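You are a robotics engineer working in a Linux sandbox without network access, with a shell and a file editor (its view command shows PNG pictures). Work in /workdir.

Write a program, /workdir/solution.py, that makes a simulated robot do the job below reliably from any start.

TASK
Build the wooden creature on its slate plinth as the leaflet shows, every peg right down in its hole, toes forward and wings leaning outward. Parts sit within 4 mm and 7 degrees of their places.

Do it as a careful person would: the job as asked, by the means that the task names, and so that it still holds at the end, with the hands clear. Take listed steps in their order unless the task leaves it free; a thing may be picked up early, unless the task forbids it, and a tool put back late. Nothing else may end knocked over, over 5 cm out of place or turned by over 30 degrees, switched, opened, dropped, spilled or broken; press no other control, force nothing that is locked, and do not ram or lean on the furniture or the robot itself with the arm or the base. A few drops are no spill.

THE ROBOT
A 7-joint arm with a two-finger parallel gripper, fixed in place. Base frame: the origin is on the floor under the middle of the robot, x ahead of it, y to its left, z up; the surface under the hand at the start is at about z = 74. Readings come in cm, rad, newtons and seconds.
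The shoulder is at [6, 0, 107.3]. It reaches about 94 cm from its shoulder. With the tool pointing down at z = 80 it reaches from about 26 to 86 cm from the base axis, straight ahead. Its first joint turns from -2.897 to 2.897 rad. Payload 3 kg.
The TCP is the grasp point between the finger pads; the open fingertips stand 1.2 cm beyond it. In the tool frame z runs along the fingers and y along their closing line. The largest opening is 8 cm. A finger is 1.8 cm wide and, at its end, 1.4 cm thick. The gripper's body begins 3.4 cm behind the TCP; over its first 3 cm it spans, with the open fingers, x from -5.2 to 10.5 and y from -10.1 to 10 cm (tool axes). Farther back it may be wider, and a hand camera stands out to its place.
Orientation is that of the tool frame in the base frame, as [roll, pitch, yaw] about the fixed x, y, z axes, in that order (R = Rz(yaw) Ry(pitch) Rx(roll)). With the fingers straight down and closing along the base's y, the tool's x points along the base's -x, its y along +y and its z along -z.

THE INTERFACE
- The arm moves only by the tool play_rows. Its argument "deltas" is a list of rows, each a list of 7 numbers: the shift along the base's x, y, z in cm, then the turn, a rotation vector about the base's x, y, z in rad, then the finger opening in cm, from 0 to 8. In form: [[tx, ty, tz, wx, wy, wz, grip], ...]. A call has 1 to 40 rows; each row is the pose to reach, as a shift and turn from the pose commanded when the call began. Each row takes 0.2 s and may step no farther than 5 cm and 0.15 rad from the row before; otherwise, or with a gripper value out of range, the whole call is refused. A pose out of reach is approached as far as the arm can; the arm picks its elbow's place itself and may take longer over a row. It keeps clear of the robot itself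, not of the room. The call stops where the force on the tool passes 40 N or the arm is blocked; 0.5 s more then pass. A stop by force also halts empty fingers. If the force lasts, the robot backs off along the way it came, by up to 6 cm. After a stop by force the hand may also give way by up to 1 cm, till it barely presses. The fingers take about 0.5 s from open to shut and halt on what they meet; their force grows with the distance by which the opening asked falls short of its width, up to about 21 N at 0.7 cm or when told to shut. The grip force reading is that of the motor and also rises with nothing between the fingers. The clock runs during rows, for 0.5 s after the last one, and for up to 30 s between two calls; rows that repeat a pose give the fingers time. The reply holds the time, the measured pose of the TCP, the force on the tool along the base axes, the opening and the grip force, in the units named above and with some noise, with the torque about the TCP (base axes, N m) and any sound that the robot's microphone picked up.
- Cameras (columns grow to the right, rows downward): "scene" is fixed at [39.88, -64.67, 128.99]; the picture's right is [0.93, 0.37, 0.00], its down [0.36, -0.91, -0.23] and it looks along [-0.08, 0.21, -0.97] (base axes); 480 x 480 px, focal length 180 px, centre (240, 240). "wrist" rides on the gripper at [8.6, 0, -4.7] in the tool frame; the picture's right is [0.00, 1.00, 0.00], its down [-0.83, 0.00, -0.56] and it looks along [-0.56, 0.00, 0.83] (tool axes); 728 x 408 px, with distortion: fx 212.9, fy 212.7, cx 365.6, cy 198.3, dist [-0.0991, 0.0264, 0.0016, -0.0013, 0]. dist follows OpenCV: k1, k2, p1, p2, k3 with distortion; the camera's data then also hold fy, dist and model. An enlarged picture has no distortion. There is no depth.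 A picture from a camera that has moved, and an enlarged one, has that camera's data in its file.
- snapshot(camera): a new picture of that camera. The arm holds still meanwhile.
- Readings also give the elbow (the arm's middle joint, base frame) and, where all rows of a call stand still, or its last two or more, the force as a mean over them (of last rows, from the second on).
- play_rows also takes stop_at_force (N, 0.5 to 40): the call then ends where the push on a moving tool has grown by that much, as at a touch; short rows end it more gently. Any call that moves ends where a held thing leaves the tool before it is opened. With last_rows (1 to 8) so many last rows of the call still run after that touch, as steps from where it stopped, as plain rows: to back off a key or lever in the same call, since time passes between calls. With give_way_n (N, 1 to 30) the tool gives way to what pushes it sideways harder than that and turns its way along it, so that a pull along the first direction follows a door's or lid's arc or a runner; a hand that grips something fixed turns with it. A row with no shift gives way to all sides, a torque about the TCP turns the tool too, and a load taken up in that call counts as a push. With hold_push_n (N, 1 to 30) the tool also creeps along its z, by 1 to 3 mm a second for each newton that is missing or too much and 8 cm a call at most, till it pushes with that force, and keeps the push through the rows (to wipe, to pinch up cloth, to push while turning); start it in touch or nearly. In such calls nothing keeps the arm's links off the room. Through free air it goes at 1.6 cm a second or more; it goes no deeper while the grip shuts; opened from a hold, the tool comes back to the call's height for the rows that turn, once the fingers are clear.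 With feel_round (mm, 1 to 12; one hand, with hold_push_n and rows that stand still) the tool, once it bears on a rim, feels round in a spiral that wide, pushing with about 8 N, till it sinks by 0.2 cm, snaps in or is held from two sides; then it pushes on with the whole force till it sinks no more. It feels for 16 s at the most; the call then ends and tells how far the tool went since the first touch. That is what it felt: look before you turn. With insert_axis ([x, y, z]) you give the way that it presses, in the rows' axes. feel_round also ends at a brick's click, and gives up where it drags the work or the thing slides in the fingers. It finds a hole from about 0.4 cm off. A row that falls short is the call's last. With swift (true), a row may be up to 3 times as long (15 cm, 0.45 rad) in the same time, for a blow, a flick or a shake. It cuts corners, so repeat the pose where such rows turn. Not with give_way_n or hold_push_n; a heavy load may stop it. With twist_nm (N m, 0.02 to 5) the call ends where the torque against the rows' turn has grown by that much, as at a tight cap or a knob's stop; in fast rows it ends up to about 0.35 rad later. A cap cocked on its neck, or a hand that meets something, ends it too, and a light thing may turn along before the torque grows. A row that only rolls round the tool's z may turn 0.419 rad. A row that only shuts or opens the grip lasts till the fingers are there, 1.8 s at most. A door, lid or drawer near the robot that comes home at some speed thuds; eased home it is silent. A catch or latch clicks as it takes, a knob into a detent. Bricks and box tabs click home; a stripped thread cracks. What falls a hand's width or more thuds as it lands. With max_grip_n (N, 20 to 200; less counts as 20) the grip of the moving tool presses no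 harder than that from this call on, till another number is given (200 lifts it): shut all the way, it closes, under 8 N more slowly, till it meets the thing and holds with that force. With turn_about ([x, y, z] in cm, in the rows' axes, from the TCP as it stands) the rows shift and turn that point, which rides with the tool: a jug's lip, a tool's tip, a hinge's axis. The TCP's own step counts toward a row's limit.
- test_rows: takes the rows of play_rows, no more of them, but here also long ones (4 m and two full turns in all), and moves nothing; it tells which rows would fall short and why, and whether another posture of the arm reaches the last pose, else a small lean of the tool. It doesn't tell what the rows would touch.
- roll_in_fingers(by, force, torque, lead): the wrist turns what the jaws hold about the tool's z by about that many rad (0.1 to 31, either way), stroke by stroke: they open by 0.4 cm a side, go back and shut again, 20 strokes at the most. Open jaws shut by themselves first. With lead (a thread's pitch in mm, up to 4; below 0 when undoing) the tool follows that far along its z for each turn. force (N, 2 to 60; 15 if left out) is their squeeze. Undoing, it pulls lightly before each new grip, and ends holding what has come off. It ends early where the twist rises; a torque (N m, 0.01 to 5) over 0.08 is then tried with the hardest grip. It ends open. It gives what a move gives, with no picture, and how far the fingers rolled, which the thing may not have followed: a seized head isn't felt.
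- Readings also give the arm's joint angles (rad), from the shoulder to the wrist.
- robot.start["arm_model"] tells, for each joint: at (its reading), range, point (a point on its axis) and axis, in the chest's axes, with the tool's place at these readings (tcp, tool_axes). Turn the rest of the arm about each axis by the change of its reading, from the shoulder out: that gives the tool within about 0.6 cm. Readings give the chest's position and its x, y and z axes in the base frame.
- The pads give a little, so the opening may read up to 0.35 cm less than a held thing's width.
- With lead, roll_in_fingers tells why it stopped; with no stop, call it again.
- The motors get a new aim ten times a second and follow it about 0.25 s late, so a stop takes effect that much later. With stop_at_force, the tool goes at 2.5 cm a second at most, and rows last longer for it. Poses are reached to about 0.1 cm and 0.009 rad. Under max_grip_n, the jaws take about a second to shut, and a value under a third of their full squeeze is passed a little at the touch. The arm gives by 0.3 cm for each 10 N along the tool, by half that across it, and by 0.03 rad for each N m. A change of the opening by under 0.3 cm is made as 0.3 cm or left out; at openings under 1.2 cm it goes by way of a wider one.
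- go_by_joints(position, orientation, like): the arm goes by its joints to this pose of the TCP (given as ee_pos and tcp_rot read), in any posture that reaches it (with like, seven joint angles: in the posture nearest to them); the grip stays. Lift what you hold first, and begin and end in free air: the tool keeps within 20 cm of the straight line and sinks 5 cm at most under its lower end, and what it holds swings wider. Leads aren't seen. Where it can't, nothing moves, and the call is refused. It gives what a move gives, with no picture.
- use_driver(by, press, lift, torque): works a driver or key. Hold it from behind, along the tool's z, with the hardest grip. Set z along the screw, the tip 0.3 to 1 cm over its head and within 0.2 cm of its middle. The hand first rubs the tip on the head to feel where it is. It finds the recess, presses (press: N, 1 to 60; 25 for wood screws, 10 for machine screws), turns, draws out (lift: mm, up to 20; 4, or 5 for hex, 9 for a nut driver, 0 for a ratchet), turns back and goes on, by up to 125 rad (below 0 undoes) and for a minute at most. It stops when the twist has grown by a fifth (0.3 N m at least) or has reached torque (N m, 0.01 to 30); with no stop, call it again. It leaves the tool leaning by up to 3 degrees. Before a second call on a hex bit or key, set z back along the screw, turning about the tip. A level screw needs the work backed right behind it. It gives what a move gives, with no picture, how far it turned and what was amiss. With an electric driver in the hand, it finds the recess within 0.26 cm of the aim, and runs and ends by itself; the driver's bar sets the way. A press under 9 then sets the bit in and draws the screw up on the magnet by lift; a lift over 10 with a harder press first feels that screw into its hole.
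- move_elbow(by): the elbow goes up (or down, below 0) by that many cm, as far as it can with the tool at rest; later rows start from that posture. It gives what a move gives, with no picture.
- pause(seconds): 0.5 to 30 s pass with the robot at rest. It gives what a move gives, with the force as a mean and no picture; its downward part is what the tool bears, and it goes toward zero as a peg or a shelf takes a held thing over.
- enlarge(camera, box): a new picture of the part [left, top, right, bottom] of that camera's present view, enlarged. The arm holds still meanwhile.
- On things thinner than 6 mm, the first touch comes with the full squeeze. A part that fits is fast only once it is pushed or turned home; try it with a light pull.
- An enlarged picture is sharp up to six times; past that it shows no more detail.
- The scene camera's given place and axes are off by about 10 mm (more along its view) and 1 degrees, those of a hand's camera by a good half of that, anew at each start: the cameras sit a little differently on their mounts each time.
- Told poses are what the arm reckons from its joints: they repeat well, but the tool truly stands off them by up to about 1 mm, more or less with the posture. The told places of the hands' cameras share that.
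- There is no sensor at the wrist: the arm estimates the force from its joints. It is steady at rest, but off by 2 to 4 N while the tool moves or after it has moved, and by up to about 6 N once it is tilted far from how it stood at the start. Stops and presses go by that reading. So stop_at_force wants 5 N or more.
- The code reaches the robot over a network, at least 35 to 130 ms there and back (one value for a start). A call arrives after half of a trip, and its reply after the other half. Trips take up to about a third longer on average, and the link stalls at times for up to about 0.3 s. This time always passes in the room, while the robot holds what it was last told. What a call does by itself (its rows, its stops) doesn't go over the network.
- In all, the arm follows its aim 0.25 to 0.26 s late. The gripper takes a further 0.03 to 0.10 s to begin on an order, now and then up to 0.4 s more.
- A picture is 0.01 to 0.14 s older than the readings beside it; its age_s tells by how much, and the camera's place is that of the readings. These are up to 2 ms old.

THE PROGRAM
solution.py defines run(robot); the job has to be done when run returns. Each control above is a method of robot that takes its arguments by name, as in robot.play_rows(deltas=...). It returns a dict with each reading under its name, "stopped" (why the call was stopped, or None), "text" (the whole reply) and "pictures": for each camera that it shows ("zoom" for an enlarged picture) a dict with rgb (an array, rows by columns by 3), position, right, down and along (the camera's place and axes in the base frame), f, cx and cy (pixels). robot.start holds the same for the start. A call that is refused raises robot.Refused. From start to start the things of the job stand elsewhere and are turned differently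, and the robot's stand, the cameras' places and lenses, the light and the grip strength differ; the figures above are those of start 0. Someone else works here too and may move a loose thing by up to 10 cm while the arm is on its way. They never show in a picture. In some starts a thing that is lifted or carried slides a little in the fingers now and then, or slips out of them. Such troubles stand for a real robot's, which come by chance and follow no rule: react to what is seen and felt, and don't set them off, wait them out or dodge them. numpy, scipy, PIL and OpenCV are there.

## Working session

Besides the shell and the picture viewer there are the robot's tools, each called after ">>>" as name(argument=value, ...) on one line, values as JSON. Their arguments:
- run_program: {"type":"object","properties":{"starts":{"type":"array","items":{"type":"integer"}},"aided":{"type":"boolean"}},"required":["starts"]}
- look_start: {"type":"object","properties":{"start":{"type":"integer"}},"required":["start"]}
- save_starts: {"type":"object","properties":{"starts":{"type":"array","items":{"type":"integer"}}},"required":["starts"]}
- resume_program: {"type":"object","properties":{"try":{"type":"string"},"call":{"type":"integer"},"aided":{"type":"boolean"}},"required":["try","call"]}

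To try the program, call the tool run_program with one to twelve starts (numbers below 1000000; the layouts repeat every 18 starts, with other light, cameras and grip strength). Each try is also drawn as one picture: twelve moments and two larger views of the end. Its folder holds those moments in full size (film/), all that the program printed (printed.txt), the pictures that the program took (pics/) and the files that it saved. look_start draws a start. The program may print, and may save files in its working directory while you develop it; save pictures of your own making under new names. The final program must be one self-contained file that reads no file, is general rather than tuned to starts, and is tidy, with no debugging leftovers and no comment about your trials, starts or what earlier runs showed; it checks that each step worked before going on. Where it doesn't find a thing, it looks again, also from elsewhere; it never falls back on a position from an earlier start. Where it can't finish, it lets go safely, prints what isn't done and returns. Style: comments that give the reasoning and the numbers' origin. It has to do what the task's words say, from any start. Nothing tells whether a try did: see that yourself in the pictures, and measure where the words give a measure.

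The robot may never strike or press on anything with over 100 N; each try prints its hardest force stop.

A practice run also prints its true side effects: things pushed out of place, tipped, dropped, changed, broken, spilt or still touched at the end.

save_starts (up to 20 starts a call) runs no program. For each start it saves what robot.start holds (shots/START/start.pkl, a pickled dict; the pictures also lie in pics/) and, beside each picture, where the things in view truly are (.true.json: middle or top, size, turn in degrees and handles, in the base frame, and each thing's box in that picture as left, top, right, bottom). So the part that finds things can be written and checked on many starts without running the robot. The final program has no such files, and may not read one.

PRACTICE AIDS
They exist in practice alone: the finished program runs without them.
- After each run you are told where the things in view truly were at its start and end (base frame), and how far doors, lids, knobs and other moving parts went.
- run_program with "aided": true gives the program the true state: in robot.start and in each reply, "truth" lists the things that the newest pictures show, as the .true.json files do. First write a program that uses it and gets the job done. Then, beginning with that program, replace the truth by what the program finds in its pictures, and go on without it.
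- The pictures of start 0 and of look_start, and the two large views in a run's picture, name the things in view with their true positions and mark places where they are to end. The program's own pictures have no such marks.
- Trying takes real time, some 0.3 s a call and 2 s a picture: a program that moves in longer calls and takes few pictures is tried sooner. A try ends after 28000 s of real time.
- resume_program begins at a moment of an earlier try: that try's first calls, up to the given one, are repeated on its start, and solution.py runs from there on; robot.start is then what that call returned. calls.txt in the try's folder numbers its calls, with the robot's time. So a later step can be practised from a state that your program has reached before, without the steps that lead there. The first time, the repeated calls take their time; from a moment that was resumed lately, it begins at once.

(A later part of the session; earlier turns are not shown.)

```bash
cd /workdir && wc -l dev/src/*.py && ls dev runs | head -150
```

```text
   256 dev/src/10_geometry.py
   185 dev/src/20_models.py
   384 dev/src/30_vision.py
   358 dev/src/40_planning.py
   278 dev/src/50_arm.py
   228 dev/src/60_workshop.py
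   162 dev/src/70_routes.py
   183 dev/src/80_handling.py
   208 dev/src/90_run.py
  2242 total
dev:
b1.py
b2.py
base.py
build.sh
c11.py
cal0.py
cal1.py
calls.py
colours.py
d1.py
d2.py
d3.py
d4.py
d5.py
d6.py
e1.py
e2.py
ed.py
fb.py
fit_Hf1.pkl
fit_Hf2.pkl
fit_Hh1.pkl
fit_Hh2.pkl
fit_Hhorn1.pkl
fit_Hhorn2.pkl
fit_Hneck.pkl
fit_Horange.pkl
fit_Hred.pkl
fit_Htail.pkl
fit_Hw1.pkl
fit_Hw2.pkl
fit_body.pkl
fit_fleg.pkl
fit_head.pkl
fit_hleg.pkl
fit_horn.pkl
fit_neck.pkl
fit_neck2.pkl
fit_orange.pkl
fit_red.pkl
fit_ruff.pkl
fit_tail.pkl
fit_wing.pkl
free.py
g1.py
he3.npy
ih.py
ik1.py
ik2.py
ik3.py
ikdata.pkl
lay_0.pkl
lay_1.pkl
lay_12.pkl
lay_13.pkl
lay_14.pkl
lay_15.pkl
lay_16.pkl
lay_17.pkl
lay_2.pkl
lay_3.pkl
lay_4.pkl
lay_5.pkl
lay_6.pkl
lay_7.pkl
lay_8.pkl
lay_9.pkl
layouts.pkl
lg.sh
lib.py
m1.py
mk.py
mont.py
params0.py
pt1.py
recorder.py
rect.py
resume.py
rg.py
rt.py
rt2.py
scene0.png
scene1.png
sf2.py
sf3.py
sf4.py
sf5.py
sf6.py
shapefit.py
sheet.py
showcalls.py
src
sv.py
sv2.py
t.png
t1.png
t2.png
tight.py
tight2.py
top.py
truths.py
truths.txt
truths2.py
why.py
wings.py
wings2.py
wrist0.png
wrist1.png
x_survey.py

runs:
002_start1
003_start0
004_start3
005_start3
006_start3
008_start3
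009_start3
010_start3
011_start3
012_start0
012_start1
012_start10
012_start3
013_start3
014_start3
015_start0
015_start2
015_start3
015_start4
016_start11
016_start12
016_start13
016_start14
016_start15
016_start16
016_start17
016_start5
016_start6
016_start7
016_start8
016_start9
017_start0
017_start3
017_start4
018_start0
018_start13
018_start3
018_start4
```

```bash
cd /workdir/dev/src && cat 10_geometry.py 20_models.py
```

```text
"""Builds the wooden creature on its slate plinth, in the order of the leaflet.

Every part has a measured model. The wrist camera is calibrated on the plinth, the parts are
found by colour and their models are fitted to the pictures' edges. For each part a grasp is
chosen that is clear of everything both where it lies and where it goes; if there is none, the
part is first stood in its holder on the parts board or laid down anew. Its place in the fingers
is measured before it is set in, and its seat is checked afterwards.

Units: cm, rad, N. Poses are 4 x 4 matrices. A part's own frame has x toward the creature's nose,
y to its left and z up, and its origin is where the part bears on the one below it.
"""
import functools
import itertools
import sys

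import cv2
import numpy as np
from scipy.ndimage import grey_dilation
from scipy.optimize import least_squares
from scipy.spatial import ConvexHull
from scipy.spatial.transform import Rotation

EX, EY, EZ = np.eye(3)


class Trouble(Exception):
    """A step did not work; the caller may try it another way."""


# ---------------------------------------------------------------------------- geometry

def unit(v):
    v = np.asarray(v, float)
    return v / np.maximum(np.linalg.norm(v, axis=-1, keepdims=True), 1e-12)


def turn(vector):
    return cv2.Rodrigues(np.asarray(vector, float))[0]


def turn_vector(R):
    return Rotation.from_matrix(R).as_rotvec()


def turn_onto(a, b):
    """The shortest turn that takes direction a onto direction b."""
    axis = np.cross(a, b)
    if np.linalg.norm(axis) < 1e-9:
        axis = np.cross(a, np.eye(3)[np.argmin(np.abs(a))])
    return turn(unit(axis) * np.arccos(np.clip(np.dot(unit(a), unit(b)), -1, 1)))


def level(azimuth):
    return np.array([np.cos(azimuth), np.sin(azimuth), 0])


def pose(p=(0, 0, 0), R=np.eye(3)):
    T = np.eye(4)
    T[:3, :3], T[:3, 3] = R, p
    return T


def inverse(T):
    return pose(-T[:3, :3].T @ T[:3, 3], T[:3, :3].T)


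def carry(T, points):
    return np.asarray(points) @ T[:3, :3].T + T[:3, 3]


def shifted(T, by):
    return pose(T[:3, 3] + by, T[:3, :3])


def turned_about(T, R, centre):
    return pose(centre + R @ (T[:3, 3] - centre), R @ T[:3, :3])


def heading(T):
    return np.arctan2(T[1, 0], T[0, 0])


def between(A, B, t):
    R = turn(t * turn_vector(B[:3, :3] @ A[:3, :3].T)) @ A[:3, :3]
    return pose(A[:3, 3] + t * (B[:3, 3] - A[:3, 3]), R)


def apart(A, B):
    """Distance and angle between two poses."""
    cosine = ((A[:3, :3] * B[:3, :3]).sum() - 1) / 2
    return np.linalg.norm(A[:3, 3] - B[:3, 3]), np.arccos(np.clip(cosine, -1, 1))


def convex_pieces(outline):
    """Cuts a counter-clockwise polygon into convex ones; gives lists of its corner numbers."""
    def left(a, b, c):
        (ux, uy), (vx, vy) = outline[b] - outline[a], outline[c] - outline[a]
        return ux * vy - uy * vx

    def split(ring):
        n = len(ring)
        hollow = [k for k in range(n) if left(ring[k - 1], ring[k], ring[(k + 1) % n]) < -1e-9]
        if not hollow:
            return [ring]
        ring = ring[hollow[0]:] + ring[:hollow[0]]
        a = ring[0]
        for k in sorted(range(2, n - 1), key=lambda k: np.linalg.norm(outline[ring[k]] - outline[a])):
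            b = ring[k]
            inward = left(a, ring[1], b) > 0 or left(ring[-1], a, b) > 0
            crossed = any(left(a, b, c) * left(a, b, d) < 0 and left(c, d, a) * left(c, d, b) < 0
                          for c, d in zip(ring, ring[1:] + [a]))
            if inward and not crossed:
                return split(ring[:k + 1]) + split(ring[k:] + [a])
        return [ring]
    return split(list(range(len(outline))))


def rectangle(length, width, z, x=0.0, y=0.0):
    return np.array([[x + sx * length / 2, y + sy * width / 2, z]
                     for sx, sy in ((1, -1), (1, 1), (-1, 1), (-1, -1))])


def circle(radius, z, x=0.0, y=0.0, n=20):
    a = np.arange(n) * 2 * np.pi / n
    return np.c_[x + radius * np.cos(a), y + radius * np.sin(a), np.full(n, z)]


def section(x, half, low, high, bevel=None):
    """A cross-section at x: a rectangle, or an octagon with its corners cut by bevel = (across, up)."""
    side = [(half, low), (half, high)]
    if bevel:
        side = [(half - bevel[0], low), (half, low + bevel[1]), (half, high - bevel[1]), (half - bevel[0], high)]
    return np.array([(x, y, z) for y, z in side] + [(x, -y, z) for y, z in side[::-1]])


def thinned(points, step):
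    return points[np.unique(np.round(points / step), axis=0, return_index=True)[1]]


class Shape:
    """A rigid thing: convex pieces (to draw it and to hide things) and the edges that show.

    An edge is an OUTLINE, seen where one of its two faces is turned away from the camera, a RIM,
    where a face meets a dark hole, or a SEAM, where a peg leaves the painted wood.
    """
    OUTLINE, RIM, SEAM = range(3)

    def __init__(self, name, colour):
        self.name, self.colour, self.pieces, self.edges, self.peg_length = name, colour, [], [], 0.0

    def _edge(self, a, b, n1, n2, kind, colour, rounding=0.0):
        self.edges.append((a, b, n1, n2, kind, colour or self.colour, rounding))

    def loft(self, rings, colour=None, rounding=0.0, pieces=None):
        """A solid through rings of corresponding corners, each counter-clockwise about the way on."""
        rings = np.asarray(rings, float)
        ahead = np.roll(rings, -1, 1)
        sides = unit(np.cross(ahead[1:] - rings[:-1], rings[1:] - ahead[:-1]))
        caps = unit(np.cross(rings, ahead).sum(1))
        faces = np.concatenate([-caps[:1, None] + 0 * sides[:1], sides, caps[-1:, None] + 0 * sides[:1]])
        for i, k in np.ndindex(rings.shape[:2]):
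            self._edge(rings[i, k], ahead[i, k], faces[i, k], faces[i + 1, k], self.OUTLINE, colour, rounding)
            if i:
                self._edge(rings[i - 1, k], rings[i, k], faces[i, k - 1], faces[i, k], self.OUTLINE, colour, rounding)
        for corners in pieces or [slice(None)]:
            self.pieces.append((rings[:, corners].reshape(-1, 3), colour or self.colour))
        return self

    def box(self, xs, ys, zs, colour=None):
        return self.loft([rectangle(np.ptp(xs), np.ptp(ys), z, np.mean(xs), np.mean(ys)) for z in zs], colour)

    def plate(self, outline, thickness, colour=None, lean=0.0):
        """A counter-clockwise (x, z) outline sawn from a board; lean is its shift in y per cm of height."""
        outline = np.asarray(outline, float)
        x, z = outline.T
        rings = [np.c_[x, side * thickness / 2 + lean * z, z] for side in (1, -1)]
        return self.loft(rings, colour, 0.08, convex_pieces(outline))

    def peg(self, length, width, root, tip, x=0.0):
        """A square peg from height root to height tip; its end is chamfered by 0.18 over 0.25 cm."""
        rings = [rectangle(length, width, root, x), rectangle(length, width, tip - np.sign(tip - root) * 0.25, x),
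                 rectangle(length - 0.36, width - 0.36, tip, x)]
        self.loft(rings if tip > root else rings[::-1], "peg")
        for a, b in zip(rings[0], np.roll(rings[0], -1, 0)):
            self._edge(a, b, unit(np.cross(b - a, EZ)), np.sign(root - tip) * EZ, self.SEAM, "peg")
        return self

    def hole(self, ring):
        for a, b in zip(ring, np.roll(ring, -1, 0)):
            self._edge(a, b, EZ, unit(np.cross(EZ, b - a)), self.RIM, None)
        return self

    def done(self, step=0.15, pale=None):
        """Samples the edges and works out the pieces' planes. pale(x, z) tells where teal gives way to cream."""
        a, b, n1, n2, kind, colour, rounding = map(np.array, zip(*self.edges))
        counts = np.ceil(np.linalg.norm(b - a, axis=1) / step).astype(int)
        k = np.repeat(np.arange(len(a)), counts)
        t = np.concatenate([(np.arange(n) + 0.5) / n for n in counts])[:, None]
        at, colour = a[k] + t * (b - a)[k], colour[k]
        if pale:
            colour = np.where(pale(at[:, 0], at[:, 2]) & (colour == "teal"), "any", colour)
        self.samples = dict(at=at, along=unit(b - a)[k], n1=n1[k], n2=n2[k], kind=kind[k], colour=colour,
                            rounding=rounding[k])
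        self.hulls = [ConvexHull(p) for p, _ in self.pieces]
        self.planes = [np.unique(h.equations.round(5), axis=0) for h in self.hulls]
        self.corners = np.vstack([p for p, _ in self.pieces])
        self.patches = self.pieces
        self.middle = (self.corners.min(0) + self.corners.max(0)) / 2
        self.radius = np.linalg.norm(self.corners - self.middle, axis=1).max()
        cones = np.array([[*h.points[k], h.points.mean(0)] for h in self.hulls for k in h.simplices])
        self.centre_of_mass = np.average(cones.mean(1), 0, np.abs(np.linalg.det(cones[:, :3] - cones[:, 3:])))
        return self

    @functools.lru_cache(maxsize=None)
    def skin(self, step):
        """Points on the surface, about a step apart."""
        points = []
        for hull in self.hulls:
            for corners in hull.points[hull.simplices]:
                n = int(1.5 * np.linalg.norm(corners - np.roll(corners, 1, 0), axis=1).max() / step) + 1
                i, j = np.triu_indices(n + 1)
                points.append(np.c_[i, j - i, n - j] / n @ corners)
        return np.vstack([self.corners, thinned(np.vstack(points), step)])

    def resting(self, down):
        """The way down once the shape is laid on a flat top with about that side down."""
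        planes = ConvexHull(self.corners).equations
        height = -(planes[:, :3] @ self.centre_of_mass + planes[:, 3])
        for _ in range(4):      # it topples from facet to facet of its hull, toward the one below its weight
            down = planes[np.argmax(planes[:, :3] @ down / height), :3]
        return down

    def hides(self, eye, points, slack=0.03):
        """Which points are hidden from the eye by this shape (all in its own frame)."""
        hidden = np.zeros(len(points), bool)
        for planes in self.planes:
            d0 = points @ planes[:, :3].T + planes[:, 3] + slack
            d1 = planes[:, :3] @ eye + planes[:, 3] + slack
            t = d0 / np.where(np.abs(d0 - d1) < 1e-9, 1e-9, d0 - d1)
            enter = np.where(d0 > 0, np.where(d1 > 0, 2, t), 0).max(1)
            leave = np.where((d0 <= 0) & (d1 > 0), t, 1).min(1)
            hidden |= enter < leave
        return hidden


class Thing:
    """A shape and where it is. into is the thing that its peg stands in; takes are a holder's parts."""

    def __init__(self, shape, T, into=None, takes=()):
        self.shape, self.T, self.into, self.takes, self.seat = shape, T, into, takes, None

    @property
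    def middle(self):
        return carry(self.T, self.shape.middle)


# ---------------------------------------------------------------------------- the kit, as measured in close-ups

TABLE, MAT, PLINTH_HEIGHT = 74.0, 74.6, 2.6
PLAY = 0.08                     # a hole is so much wider than its peg
LEAN = 0.286                    # a wing leans outward by 16 degrees from its peg


def part(shape, rests, pinches, peg_length=0.0, pale=None):
    """Adds how a part may lie (ways down, the steady ones first) and where it may be pinched.

    A pinch is a point, the closing line through it and a cost: 0 for broad parallel faces.
    """
    shape.done(pale=pale)
    shape.peg_length, shape.pinches = peg_length, pinches
    shape.steady = {"body": 5, "head": 4}.get(shape.name, 2)
    settled = [shape.resting(down) for down in rests]
    shape.rests = [s if s @ down > 0.7 else down for s, down in zip(settled, rests)]
    return shape


def raised(degrees):
    """The x axis, raised toward z."""
    return turn(-np.radians(degrees) * EY) @ EX


def wing(name, side):
    shape = Shape(name, "purple").plate(
        [(-1.26, 0), (1.28, 0), (1.4, 1.89), (0.91, 4.36), (-0.09, 6.5), (-2.3, 7.7), (-5.32, 7.88), (-4.29, 6.4),
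         (-4.67, 5.04), (-3.28, 4.7), (-3.18, 3.23), (-1.89, 2.8), (-1.29, 1.28)], 0.6, lean=side * LEAN)
    normal = unit(EY - side * LEAN * EZ)
    return part(shape.peg(1.8, 0.6, 0, -1.8), (EY, -EY),
                [((x, side * LEAN * z, z), line, cost) for x, z, line, cost in (
                    (-0.2, 4.2, normal, 0), (-1.0, 5.6, normal, 0), (0, 0.9, EX, 0.4), (-1.1, 3.9, raised(7), 0.4))], 1.8)


def crest(name, colour, outline, peg):
    height = outline[4][1]
    return part(Shape(name, colour).plate(outline, 0.68).peg(peg, 0.68, 0, -1.8), (EY, -EY),
                [((-0.1, 0, 0.42 * height), EY, 0), ((-0.05, 0, 0.25 * height), raised(6), 1)], 1.8)


def ruff_ring(z):
    """Twelve lobes, each traced by four corners."""
    return circle(1, z, n=48) * np.c_[np.tile([[2.61], [2.52], [2.3], [2.52]], (12, 2)), np.ones(48)]


def body():
    shape = Shape("body", "teal").loft([section(*s, bevel=(0.5, 0.69)) for s in (
        (-6.89, 2.35, 1.74, 3.24), (-6.53, 2.56, 0.92, 4.15), (-5.68, 2.78, 0.21, 5), (-4.08, 2.8, 0, 5),
        (5.76, 2.8, 0, 5), (6.38, 2.6, 0.43, 4.42), (6.89, 2.5, 1.37, 3.73))])
    for length, width, x, y in ((1.4, 1.2, 4.35, 0), (1.8, 0.6, 1.45, 1.6), (1.8, 0.6, 1.45, -1.6),
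                                (1.4, 0.7, -0.56, 0), (0.9, 0.7, -2.71, 0), (1.2, 1.0, -4.65, 0)):
        shape.hole(rectangle(length + PLAY, width + PLAY, 5, x, y))
    # It is too long to be rolled over in the fingers, so from its side or back it goes by way of standing on its chest.
    return part(shape, (-EZ, EZ, EY, -EY, EX), [((0.1, 0, 3.3), EY, 0), ((-3.5, 0, 3.3), EY, 0.5)],
                1.1, lambda x, z: (x > 6) & (z < 4) | (z < 1.2) & (x > -4))


def head():
    shape = Shape("head", "teal").loft([section(x - HEAD_HOLE, *s) for x, *s in (
        (-3.39, 1.19, 0.7, 2.63), (-2.79, 1.9, 0, 3.4), (-0.12, 1.9, 0, 3.4), (2.91, 1.19, 0.21, 2.01),
        (3.39, 0.89, 0.6, 1.51))], rounding=0.08)
    for y in (-1.05, 1.05):
        shape.hole(circle(0.44, 3.4, HORN_X, y))
    return part(shape, (-EZ, EZ, EY, -EY, -EX),
                [((-1.1 - HEAD_HOLE, 0, 1.9), EY, 0), ((-1.1 - HEAD_HOLE, 0, 1.7), EZ, 0.3),
                 ((-HEAD_HOLE, 0, 1.1), EX, 1)], 1.2, lambda x, z: (x + HEAD_HOLE > -0.3) & (z < 0.9))


HEAD_HOLE = -1.45               # the hole under the head, from the head's middle
HORN_X = -1.81 - HEAD_HOLE
BODY_X = -0.1                   # the body's middle over the plinth's

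FRONT_LEG = part(
    Shape("front leg", "teal").plate([(-1, 0), (1.6, 0), (1.4, 0.7), (0.6, 1), (0.5, 2), (0.92, 3.4), (1, 4.6),
                                      (-1.38, 4.6), (-1.4, 3.8), (-1, 2.4), (-1.1, 1)], 1.4)
    .peg(1, 1, 0, -1.2).peg(1, 1, 4.6, 5.7, -0.2), (EY, -EY, -EZ, EZ, EX, -EX),
    [((-0.2, 0, 4.1), raised(-2), 0.1), ((-0.2, 0, 3.9), EY, 0), ((-0.2, 0, 5.1), EX, 0.5), ((-0.2, 0, 5.1), EY, 0.5)],
    1.2, lambda x, z: (x > 0.3) & (z < 0.65))
HIND_LEG = part(
    Shape("hind leg", "teal").plate([(-1.2, 0), (2.15, 0), (1.9, 0.73), (0.4, 0.93), (0.3, 1.7), (1.4, 2.73),
                                     (1.8, 3.8), (1.6, 4.6), (-2, 4.6), (-2.3, 3.65), (-2.1, 2.6), (-1.33, 1.62),
                                     (-1.4, 0.8)], 1.4)
    .peg(1.6, 1, 0, -1.2).peg(1.6, 1, 4.6, 5.7, -0.2), (EY, -EY, -EZ, EZ, EX, -EX),
    [((-0.25, 0, 3.65), raised(13), 0.4), ((-0.27, 0, 3.7), raised(-18), 0.4), ((-0.2, 0, 3.8), EY, 0),
     ((-0.2, 0, 5.1), EX, 0.3), ((-0.2, 0, 5.1), EY, 0.2)], 1.2, lambda x, z: (x > 0.7) & (z < 0.65))
NECK = part(
    Shape("neck", "teal").loft([rectangle(2.6, 2.43, 0), rectangle(2.64, 2.5, 1.55, 0.85),
                                rectangle(2.25, 2.15, 3.2, 1.58)], rounding=0.15)
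    .peg(1.4, 1.2, 0, -1.8).peg(1, 1, 3.2, 5.2, 1.6), (EY, -EY, -EZ, EZ, EX, -EX),
    [((1.6, 0, 4.1), EX, 0), ((1.6, 0, 4.1), EY, 0.2), ((0.8, 0, 1.3), EY, 0.4), ((0.85, 0, 1.5), raised(-29), 0.6)],
    1.8, lambda x, z: x - 0.43 * z > 0.6)
# The neck's cream front takes up a third of it, too much to be passed over when its colours are drawn.
NECK.patches = NECK.pieces[1:] + [(np.vstack([rectangle(1.95, 2.43, 0, -0.32), rectangle(1.9, 2.5, 1.55, 0.45),
                                              rectangle(1.6, 2.15, 3.2, 1.25)]), "teal"),
                                  (np.vstack([rectangle(0.65, 2.43, 0, 0.98), rectangle(0.75, 2.5, 1.55, 1.8),
                                              rectangle(0.65, 2.15, 3.2, 2.38)]), "pale")]
TAIL = part(
    Shape("tail", "teal").plate([(-1.3, 0), (0.83, 0), (0.23, 1.21), (-1.66, 1.56), (-2.83, 2.19), (-3.32, 3.3),
                                 (-4.6, 3.0), (-4.06, 1.51), (-2.74, 0.36)], 1.2)
    .plate([(-4.6, 3.2), (-3.35, 3.25), (-2.1, 4.96), (-3.06, 5.15), (-2.65, 6.99), (-3.79, 6.35), (-4.51, 8.05),
            (-4.99, 6.33), (-6.13, 7.05), (-5.57, 5.19), (-6.63, 5.32), (-5.64, 3.58)], 1.2, "orange")
    .peg(1.2, 1, 0, -1.8), (EY, -EY),
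    [((-0.5, 0, 0.8), EY, 0), ((-1.8, 0, 1.0), EY, 0.2), ((-3.5, 0, 2.3), EY, 0.3), ((-4.2, 0, 4.6), EY, 0.2),
     ((-4.1, 0, 3.2), EX, 1)], 1.8)
RED_CREST = crest("red crest", "red", [(-0.98, 0), (0.98, 0), (0.8, 1.33), (0.04, 2.48), (-0.86, 3.18), (-1.17, 1.38)], 1.4)
ORANGE_CREST = crest("orange crest", "orange",
                     [(-0.73, 0), (0.73, 0), (0.66, 0.92), (0.06, 1.73), (-0.61, 2.2), (-0.81, 1.06)], 0.9)
LEFT_WING, RIGHT_WING = wing("left wing", 1), wing("right wing", -1)
HORN = part(
    Shape("horn", "cream").loft([circle(r, z) for r, z in ((0.73, 0), (0.73, 1.2), (0.43, 2.55), (0.15, 3.5))])
    .loft([circle(r, z) for r, z in ((0.11, -1.3), (0.4, -0.9), (0.4, 0))]), (-EY,), [((0, 0, 0.6), EX, 0)], 1.3)
RUFF = part(Shape("ruff", "yellow").loft([ruff_ring(0), ruff_ring(0.8)]).hole(rectangle(1.06, 1.06, 0.8)), (-EZ,),
            [((0, 0, 0.4), EY, 0), ((0, 0, 0.4), EX, 0)], 2.0)
BODY, HEAD, WINGS = body(), head(), (LEFT_WING, RIGHT_WING)

PLINTH = Shape("plinth", "any").box((-8.5, 8.5), (-4.8, 4.8), (-PLINTH_HEIGHT, 0))
for hole_length, hole_x, hole_y in ((1, 4, 1.5), (1, 4, -1.5), (1.6, -3.4, 1.5), (1.6, -3.4, -1.5)):
    PLINTH.hole(rectangle(hole_length + PLAY, 1 + PLAY, 0, hole_x, hole_y))
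PLINTH.done()

# The leaflet's steps. A seat is a part, what bears it, and its place on that.
STEPS = [
    [(FRONT_LEG, PLINTH, (4, 1.5, 0)), (FRONT_LEG, PLINTH, (4, -1.5, 0))],
    [(HIND_LEG, PLINTH, (-3.4, 1.5, 0)), (HIND_LEG, PLINTH, (-3.4, -1.5, 0))],
    [(BODY, PLINTH, (BODY_X, 0, 4.6))],
    [(RED_CREST, BODY, (-0.56, 0, 5))],
    [(ORANGE_CREST, BODY, (-2.71, 0, 5))],
    [(TAIL, BODY, (-4.65, 0, 5))],
    [(NECK, BODY, (4.35, 0, 5))],
    [(LEFT_WING, BODY, (1.45, 1.6, 5)), (RIGHT_WING, BODY, (1.45, -1.6, 5))],
    [(RUFF, NECK, (1.6, 0, 3.2))],
    [(HEAD, NECK, (1.6, 0, 4.0))],
    [(HORN, HEAD, (HORN_X, 1.05, 3.4)), (HORN, HEAD, (HORN_X, -1.05, 3.4))],
]
KIT = [seat[0] for step in STEPS for seat in step]
UNDER = {BODY: (FRONT_LEG, HIND_LEG), HEAD: (RUFF,)}        # what else a part rests on


def holder(length, width, height, round_hole=False):
    """A block on the board whose top, like a seat, is at its origin."""
    shape = Shape("holder", "holder").box((-length / 2, length / 2), (-width / 2, width / 2), (-height, 0))
    shape.hole(circle(0.44, 0) if round_hole else rectangle(length - 1.5, width - 1.1, 0))
    return shape.done()


def board_fittings(board):
    """The holders of the parts board. Its frame is on the mat, under the middle of the plinth's place."""
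    return [Thing(holder(*size), board @ pose((x, y, size[2])), None, takes) for takes, size, places in (
        ((FRONT_LEG,), (2.57, 2.18, 1.2), ((14.5, -6.5), (22, -6.5))),
        ((HIND_LEG,), (3.17, 2.18, 1.2), ((-15, -6.5), (-23.5, -6.5))),
        ((LEFT_WING, RIGHT_WING), (3.38, 1.77, 1.8), ((-27, -16.5), (29.5, -16.5))),
        ((HORN,), (1.97, 1.97, 1.3, True), ((32.5, 2.5), (30.5, -6.5))),
        ((NECK,), (2.98, 2.38, 1.8), ((16, -16.5),)),
        ((TAIL,), (2.77, 2.18, 1.8), ((-13, -16.5),)),
        ((RED_CREST,), (2.97, 1.88, 1.8), ((-32, -6.5),)),
        ((ORANGE_CREST,), (2.47, 1.88, 1.8), ((-32.5, 2.5),)),
        ((RUFF,), (2.6, 2.6, 0.9), ((25.5, 2.5),))) for x, y in places]


BOARD_X, BOARD_Y = (-38, 38), (-22.5, 7.5)
BOARD = (Shape("board", "grey").box(BOARD_X, BOARD_Y, (TABLE - MAT, 0))
         .box((-37.9, -36.7), (-13.5, -1.5), (0, 1.8), "holder").box((36.7, 37.9), (-13.5, -1.5), (0, 1.8), "holder")
         .done(1.0))
# The leaflet leans against the wall behind the board. Beyond the board's ends stand other things.
SURROUNDINGS = (Shape("surroundings", "any")
                .loft([rectangle(44, 40, -0.6, 4.7, -45), rectangle(44, 21, 26.5, 4.7, -54.5)])
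                .box((-90, 90), (-70, -46), (-0.6, 90)).box((-90, -44.5), (-14, 12), (-0.6, 4.5))
                .box((-90, -37), (-46, -27.5), (-0.6, 3)).box((48, 90), (-46, -20), (-0.6, 12)).done(10.0))

# The gripper in the tool frame; a finger's y starts at its pad's face.
PAD_X, PAD_Z, EYE = 0.9, (-0.5, 1.2), (8.6, 0, -4.7)
FINGER = (Shape("finger", "any").box((-PAD_X, PAD_X), (0, 1.4), PAD_Z)
          .loft([rectangle(2.1, 0.9, -2.1, 0, 1.95), rectangle(1.8, 0.6, -0.5, 0, 1.1)])
          .box((-1.05, 1.05), (1.2, 2.4), (-3.4, -2.1)).done(1.0))
HAND = (Shape("hand", "any").box((-2, 2), (-10.1, 10.1), (-10.8, -3.4)).box((-5.2, -2), (-1.5, 1.5), (-8.1, -4.3))
        .box((7.1, 10.5), (-1.3, 1.3), (-8.1, -4.8)).box((2, 7.7), (-1.3, 1.3), (-10, -6))
        .box((-7.3, 7.3), (-7.3, 7.3), (-16, -11)).done(5.0))
PALM = Shape("palm", "any").box((-2, 2), (-10.1, 10.1), (-10.8, -3.4)).done(5.0)


def finger_poses(opening):
    return pose((0, opening / 2, 0)), pose((0, -opening / 2, 0), turn(np.pi * EZ))
```

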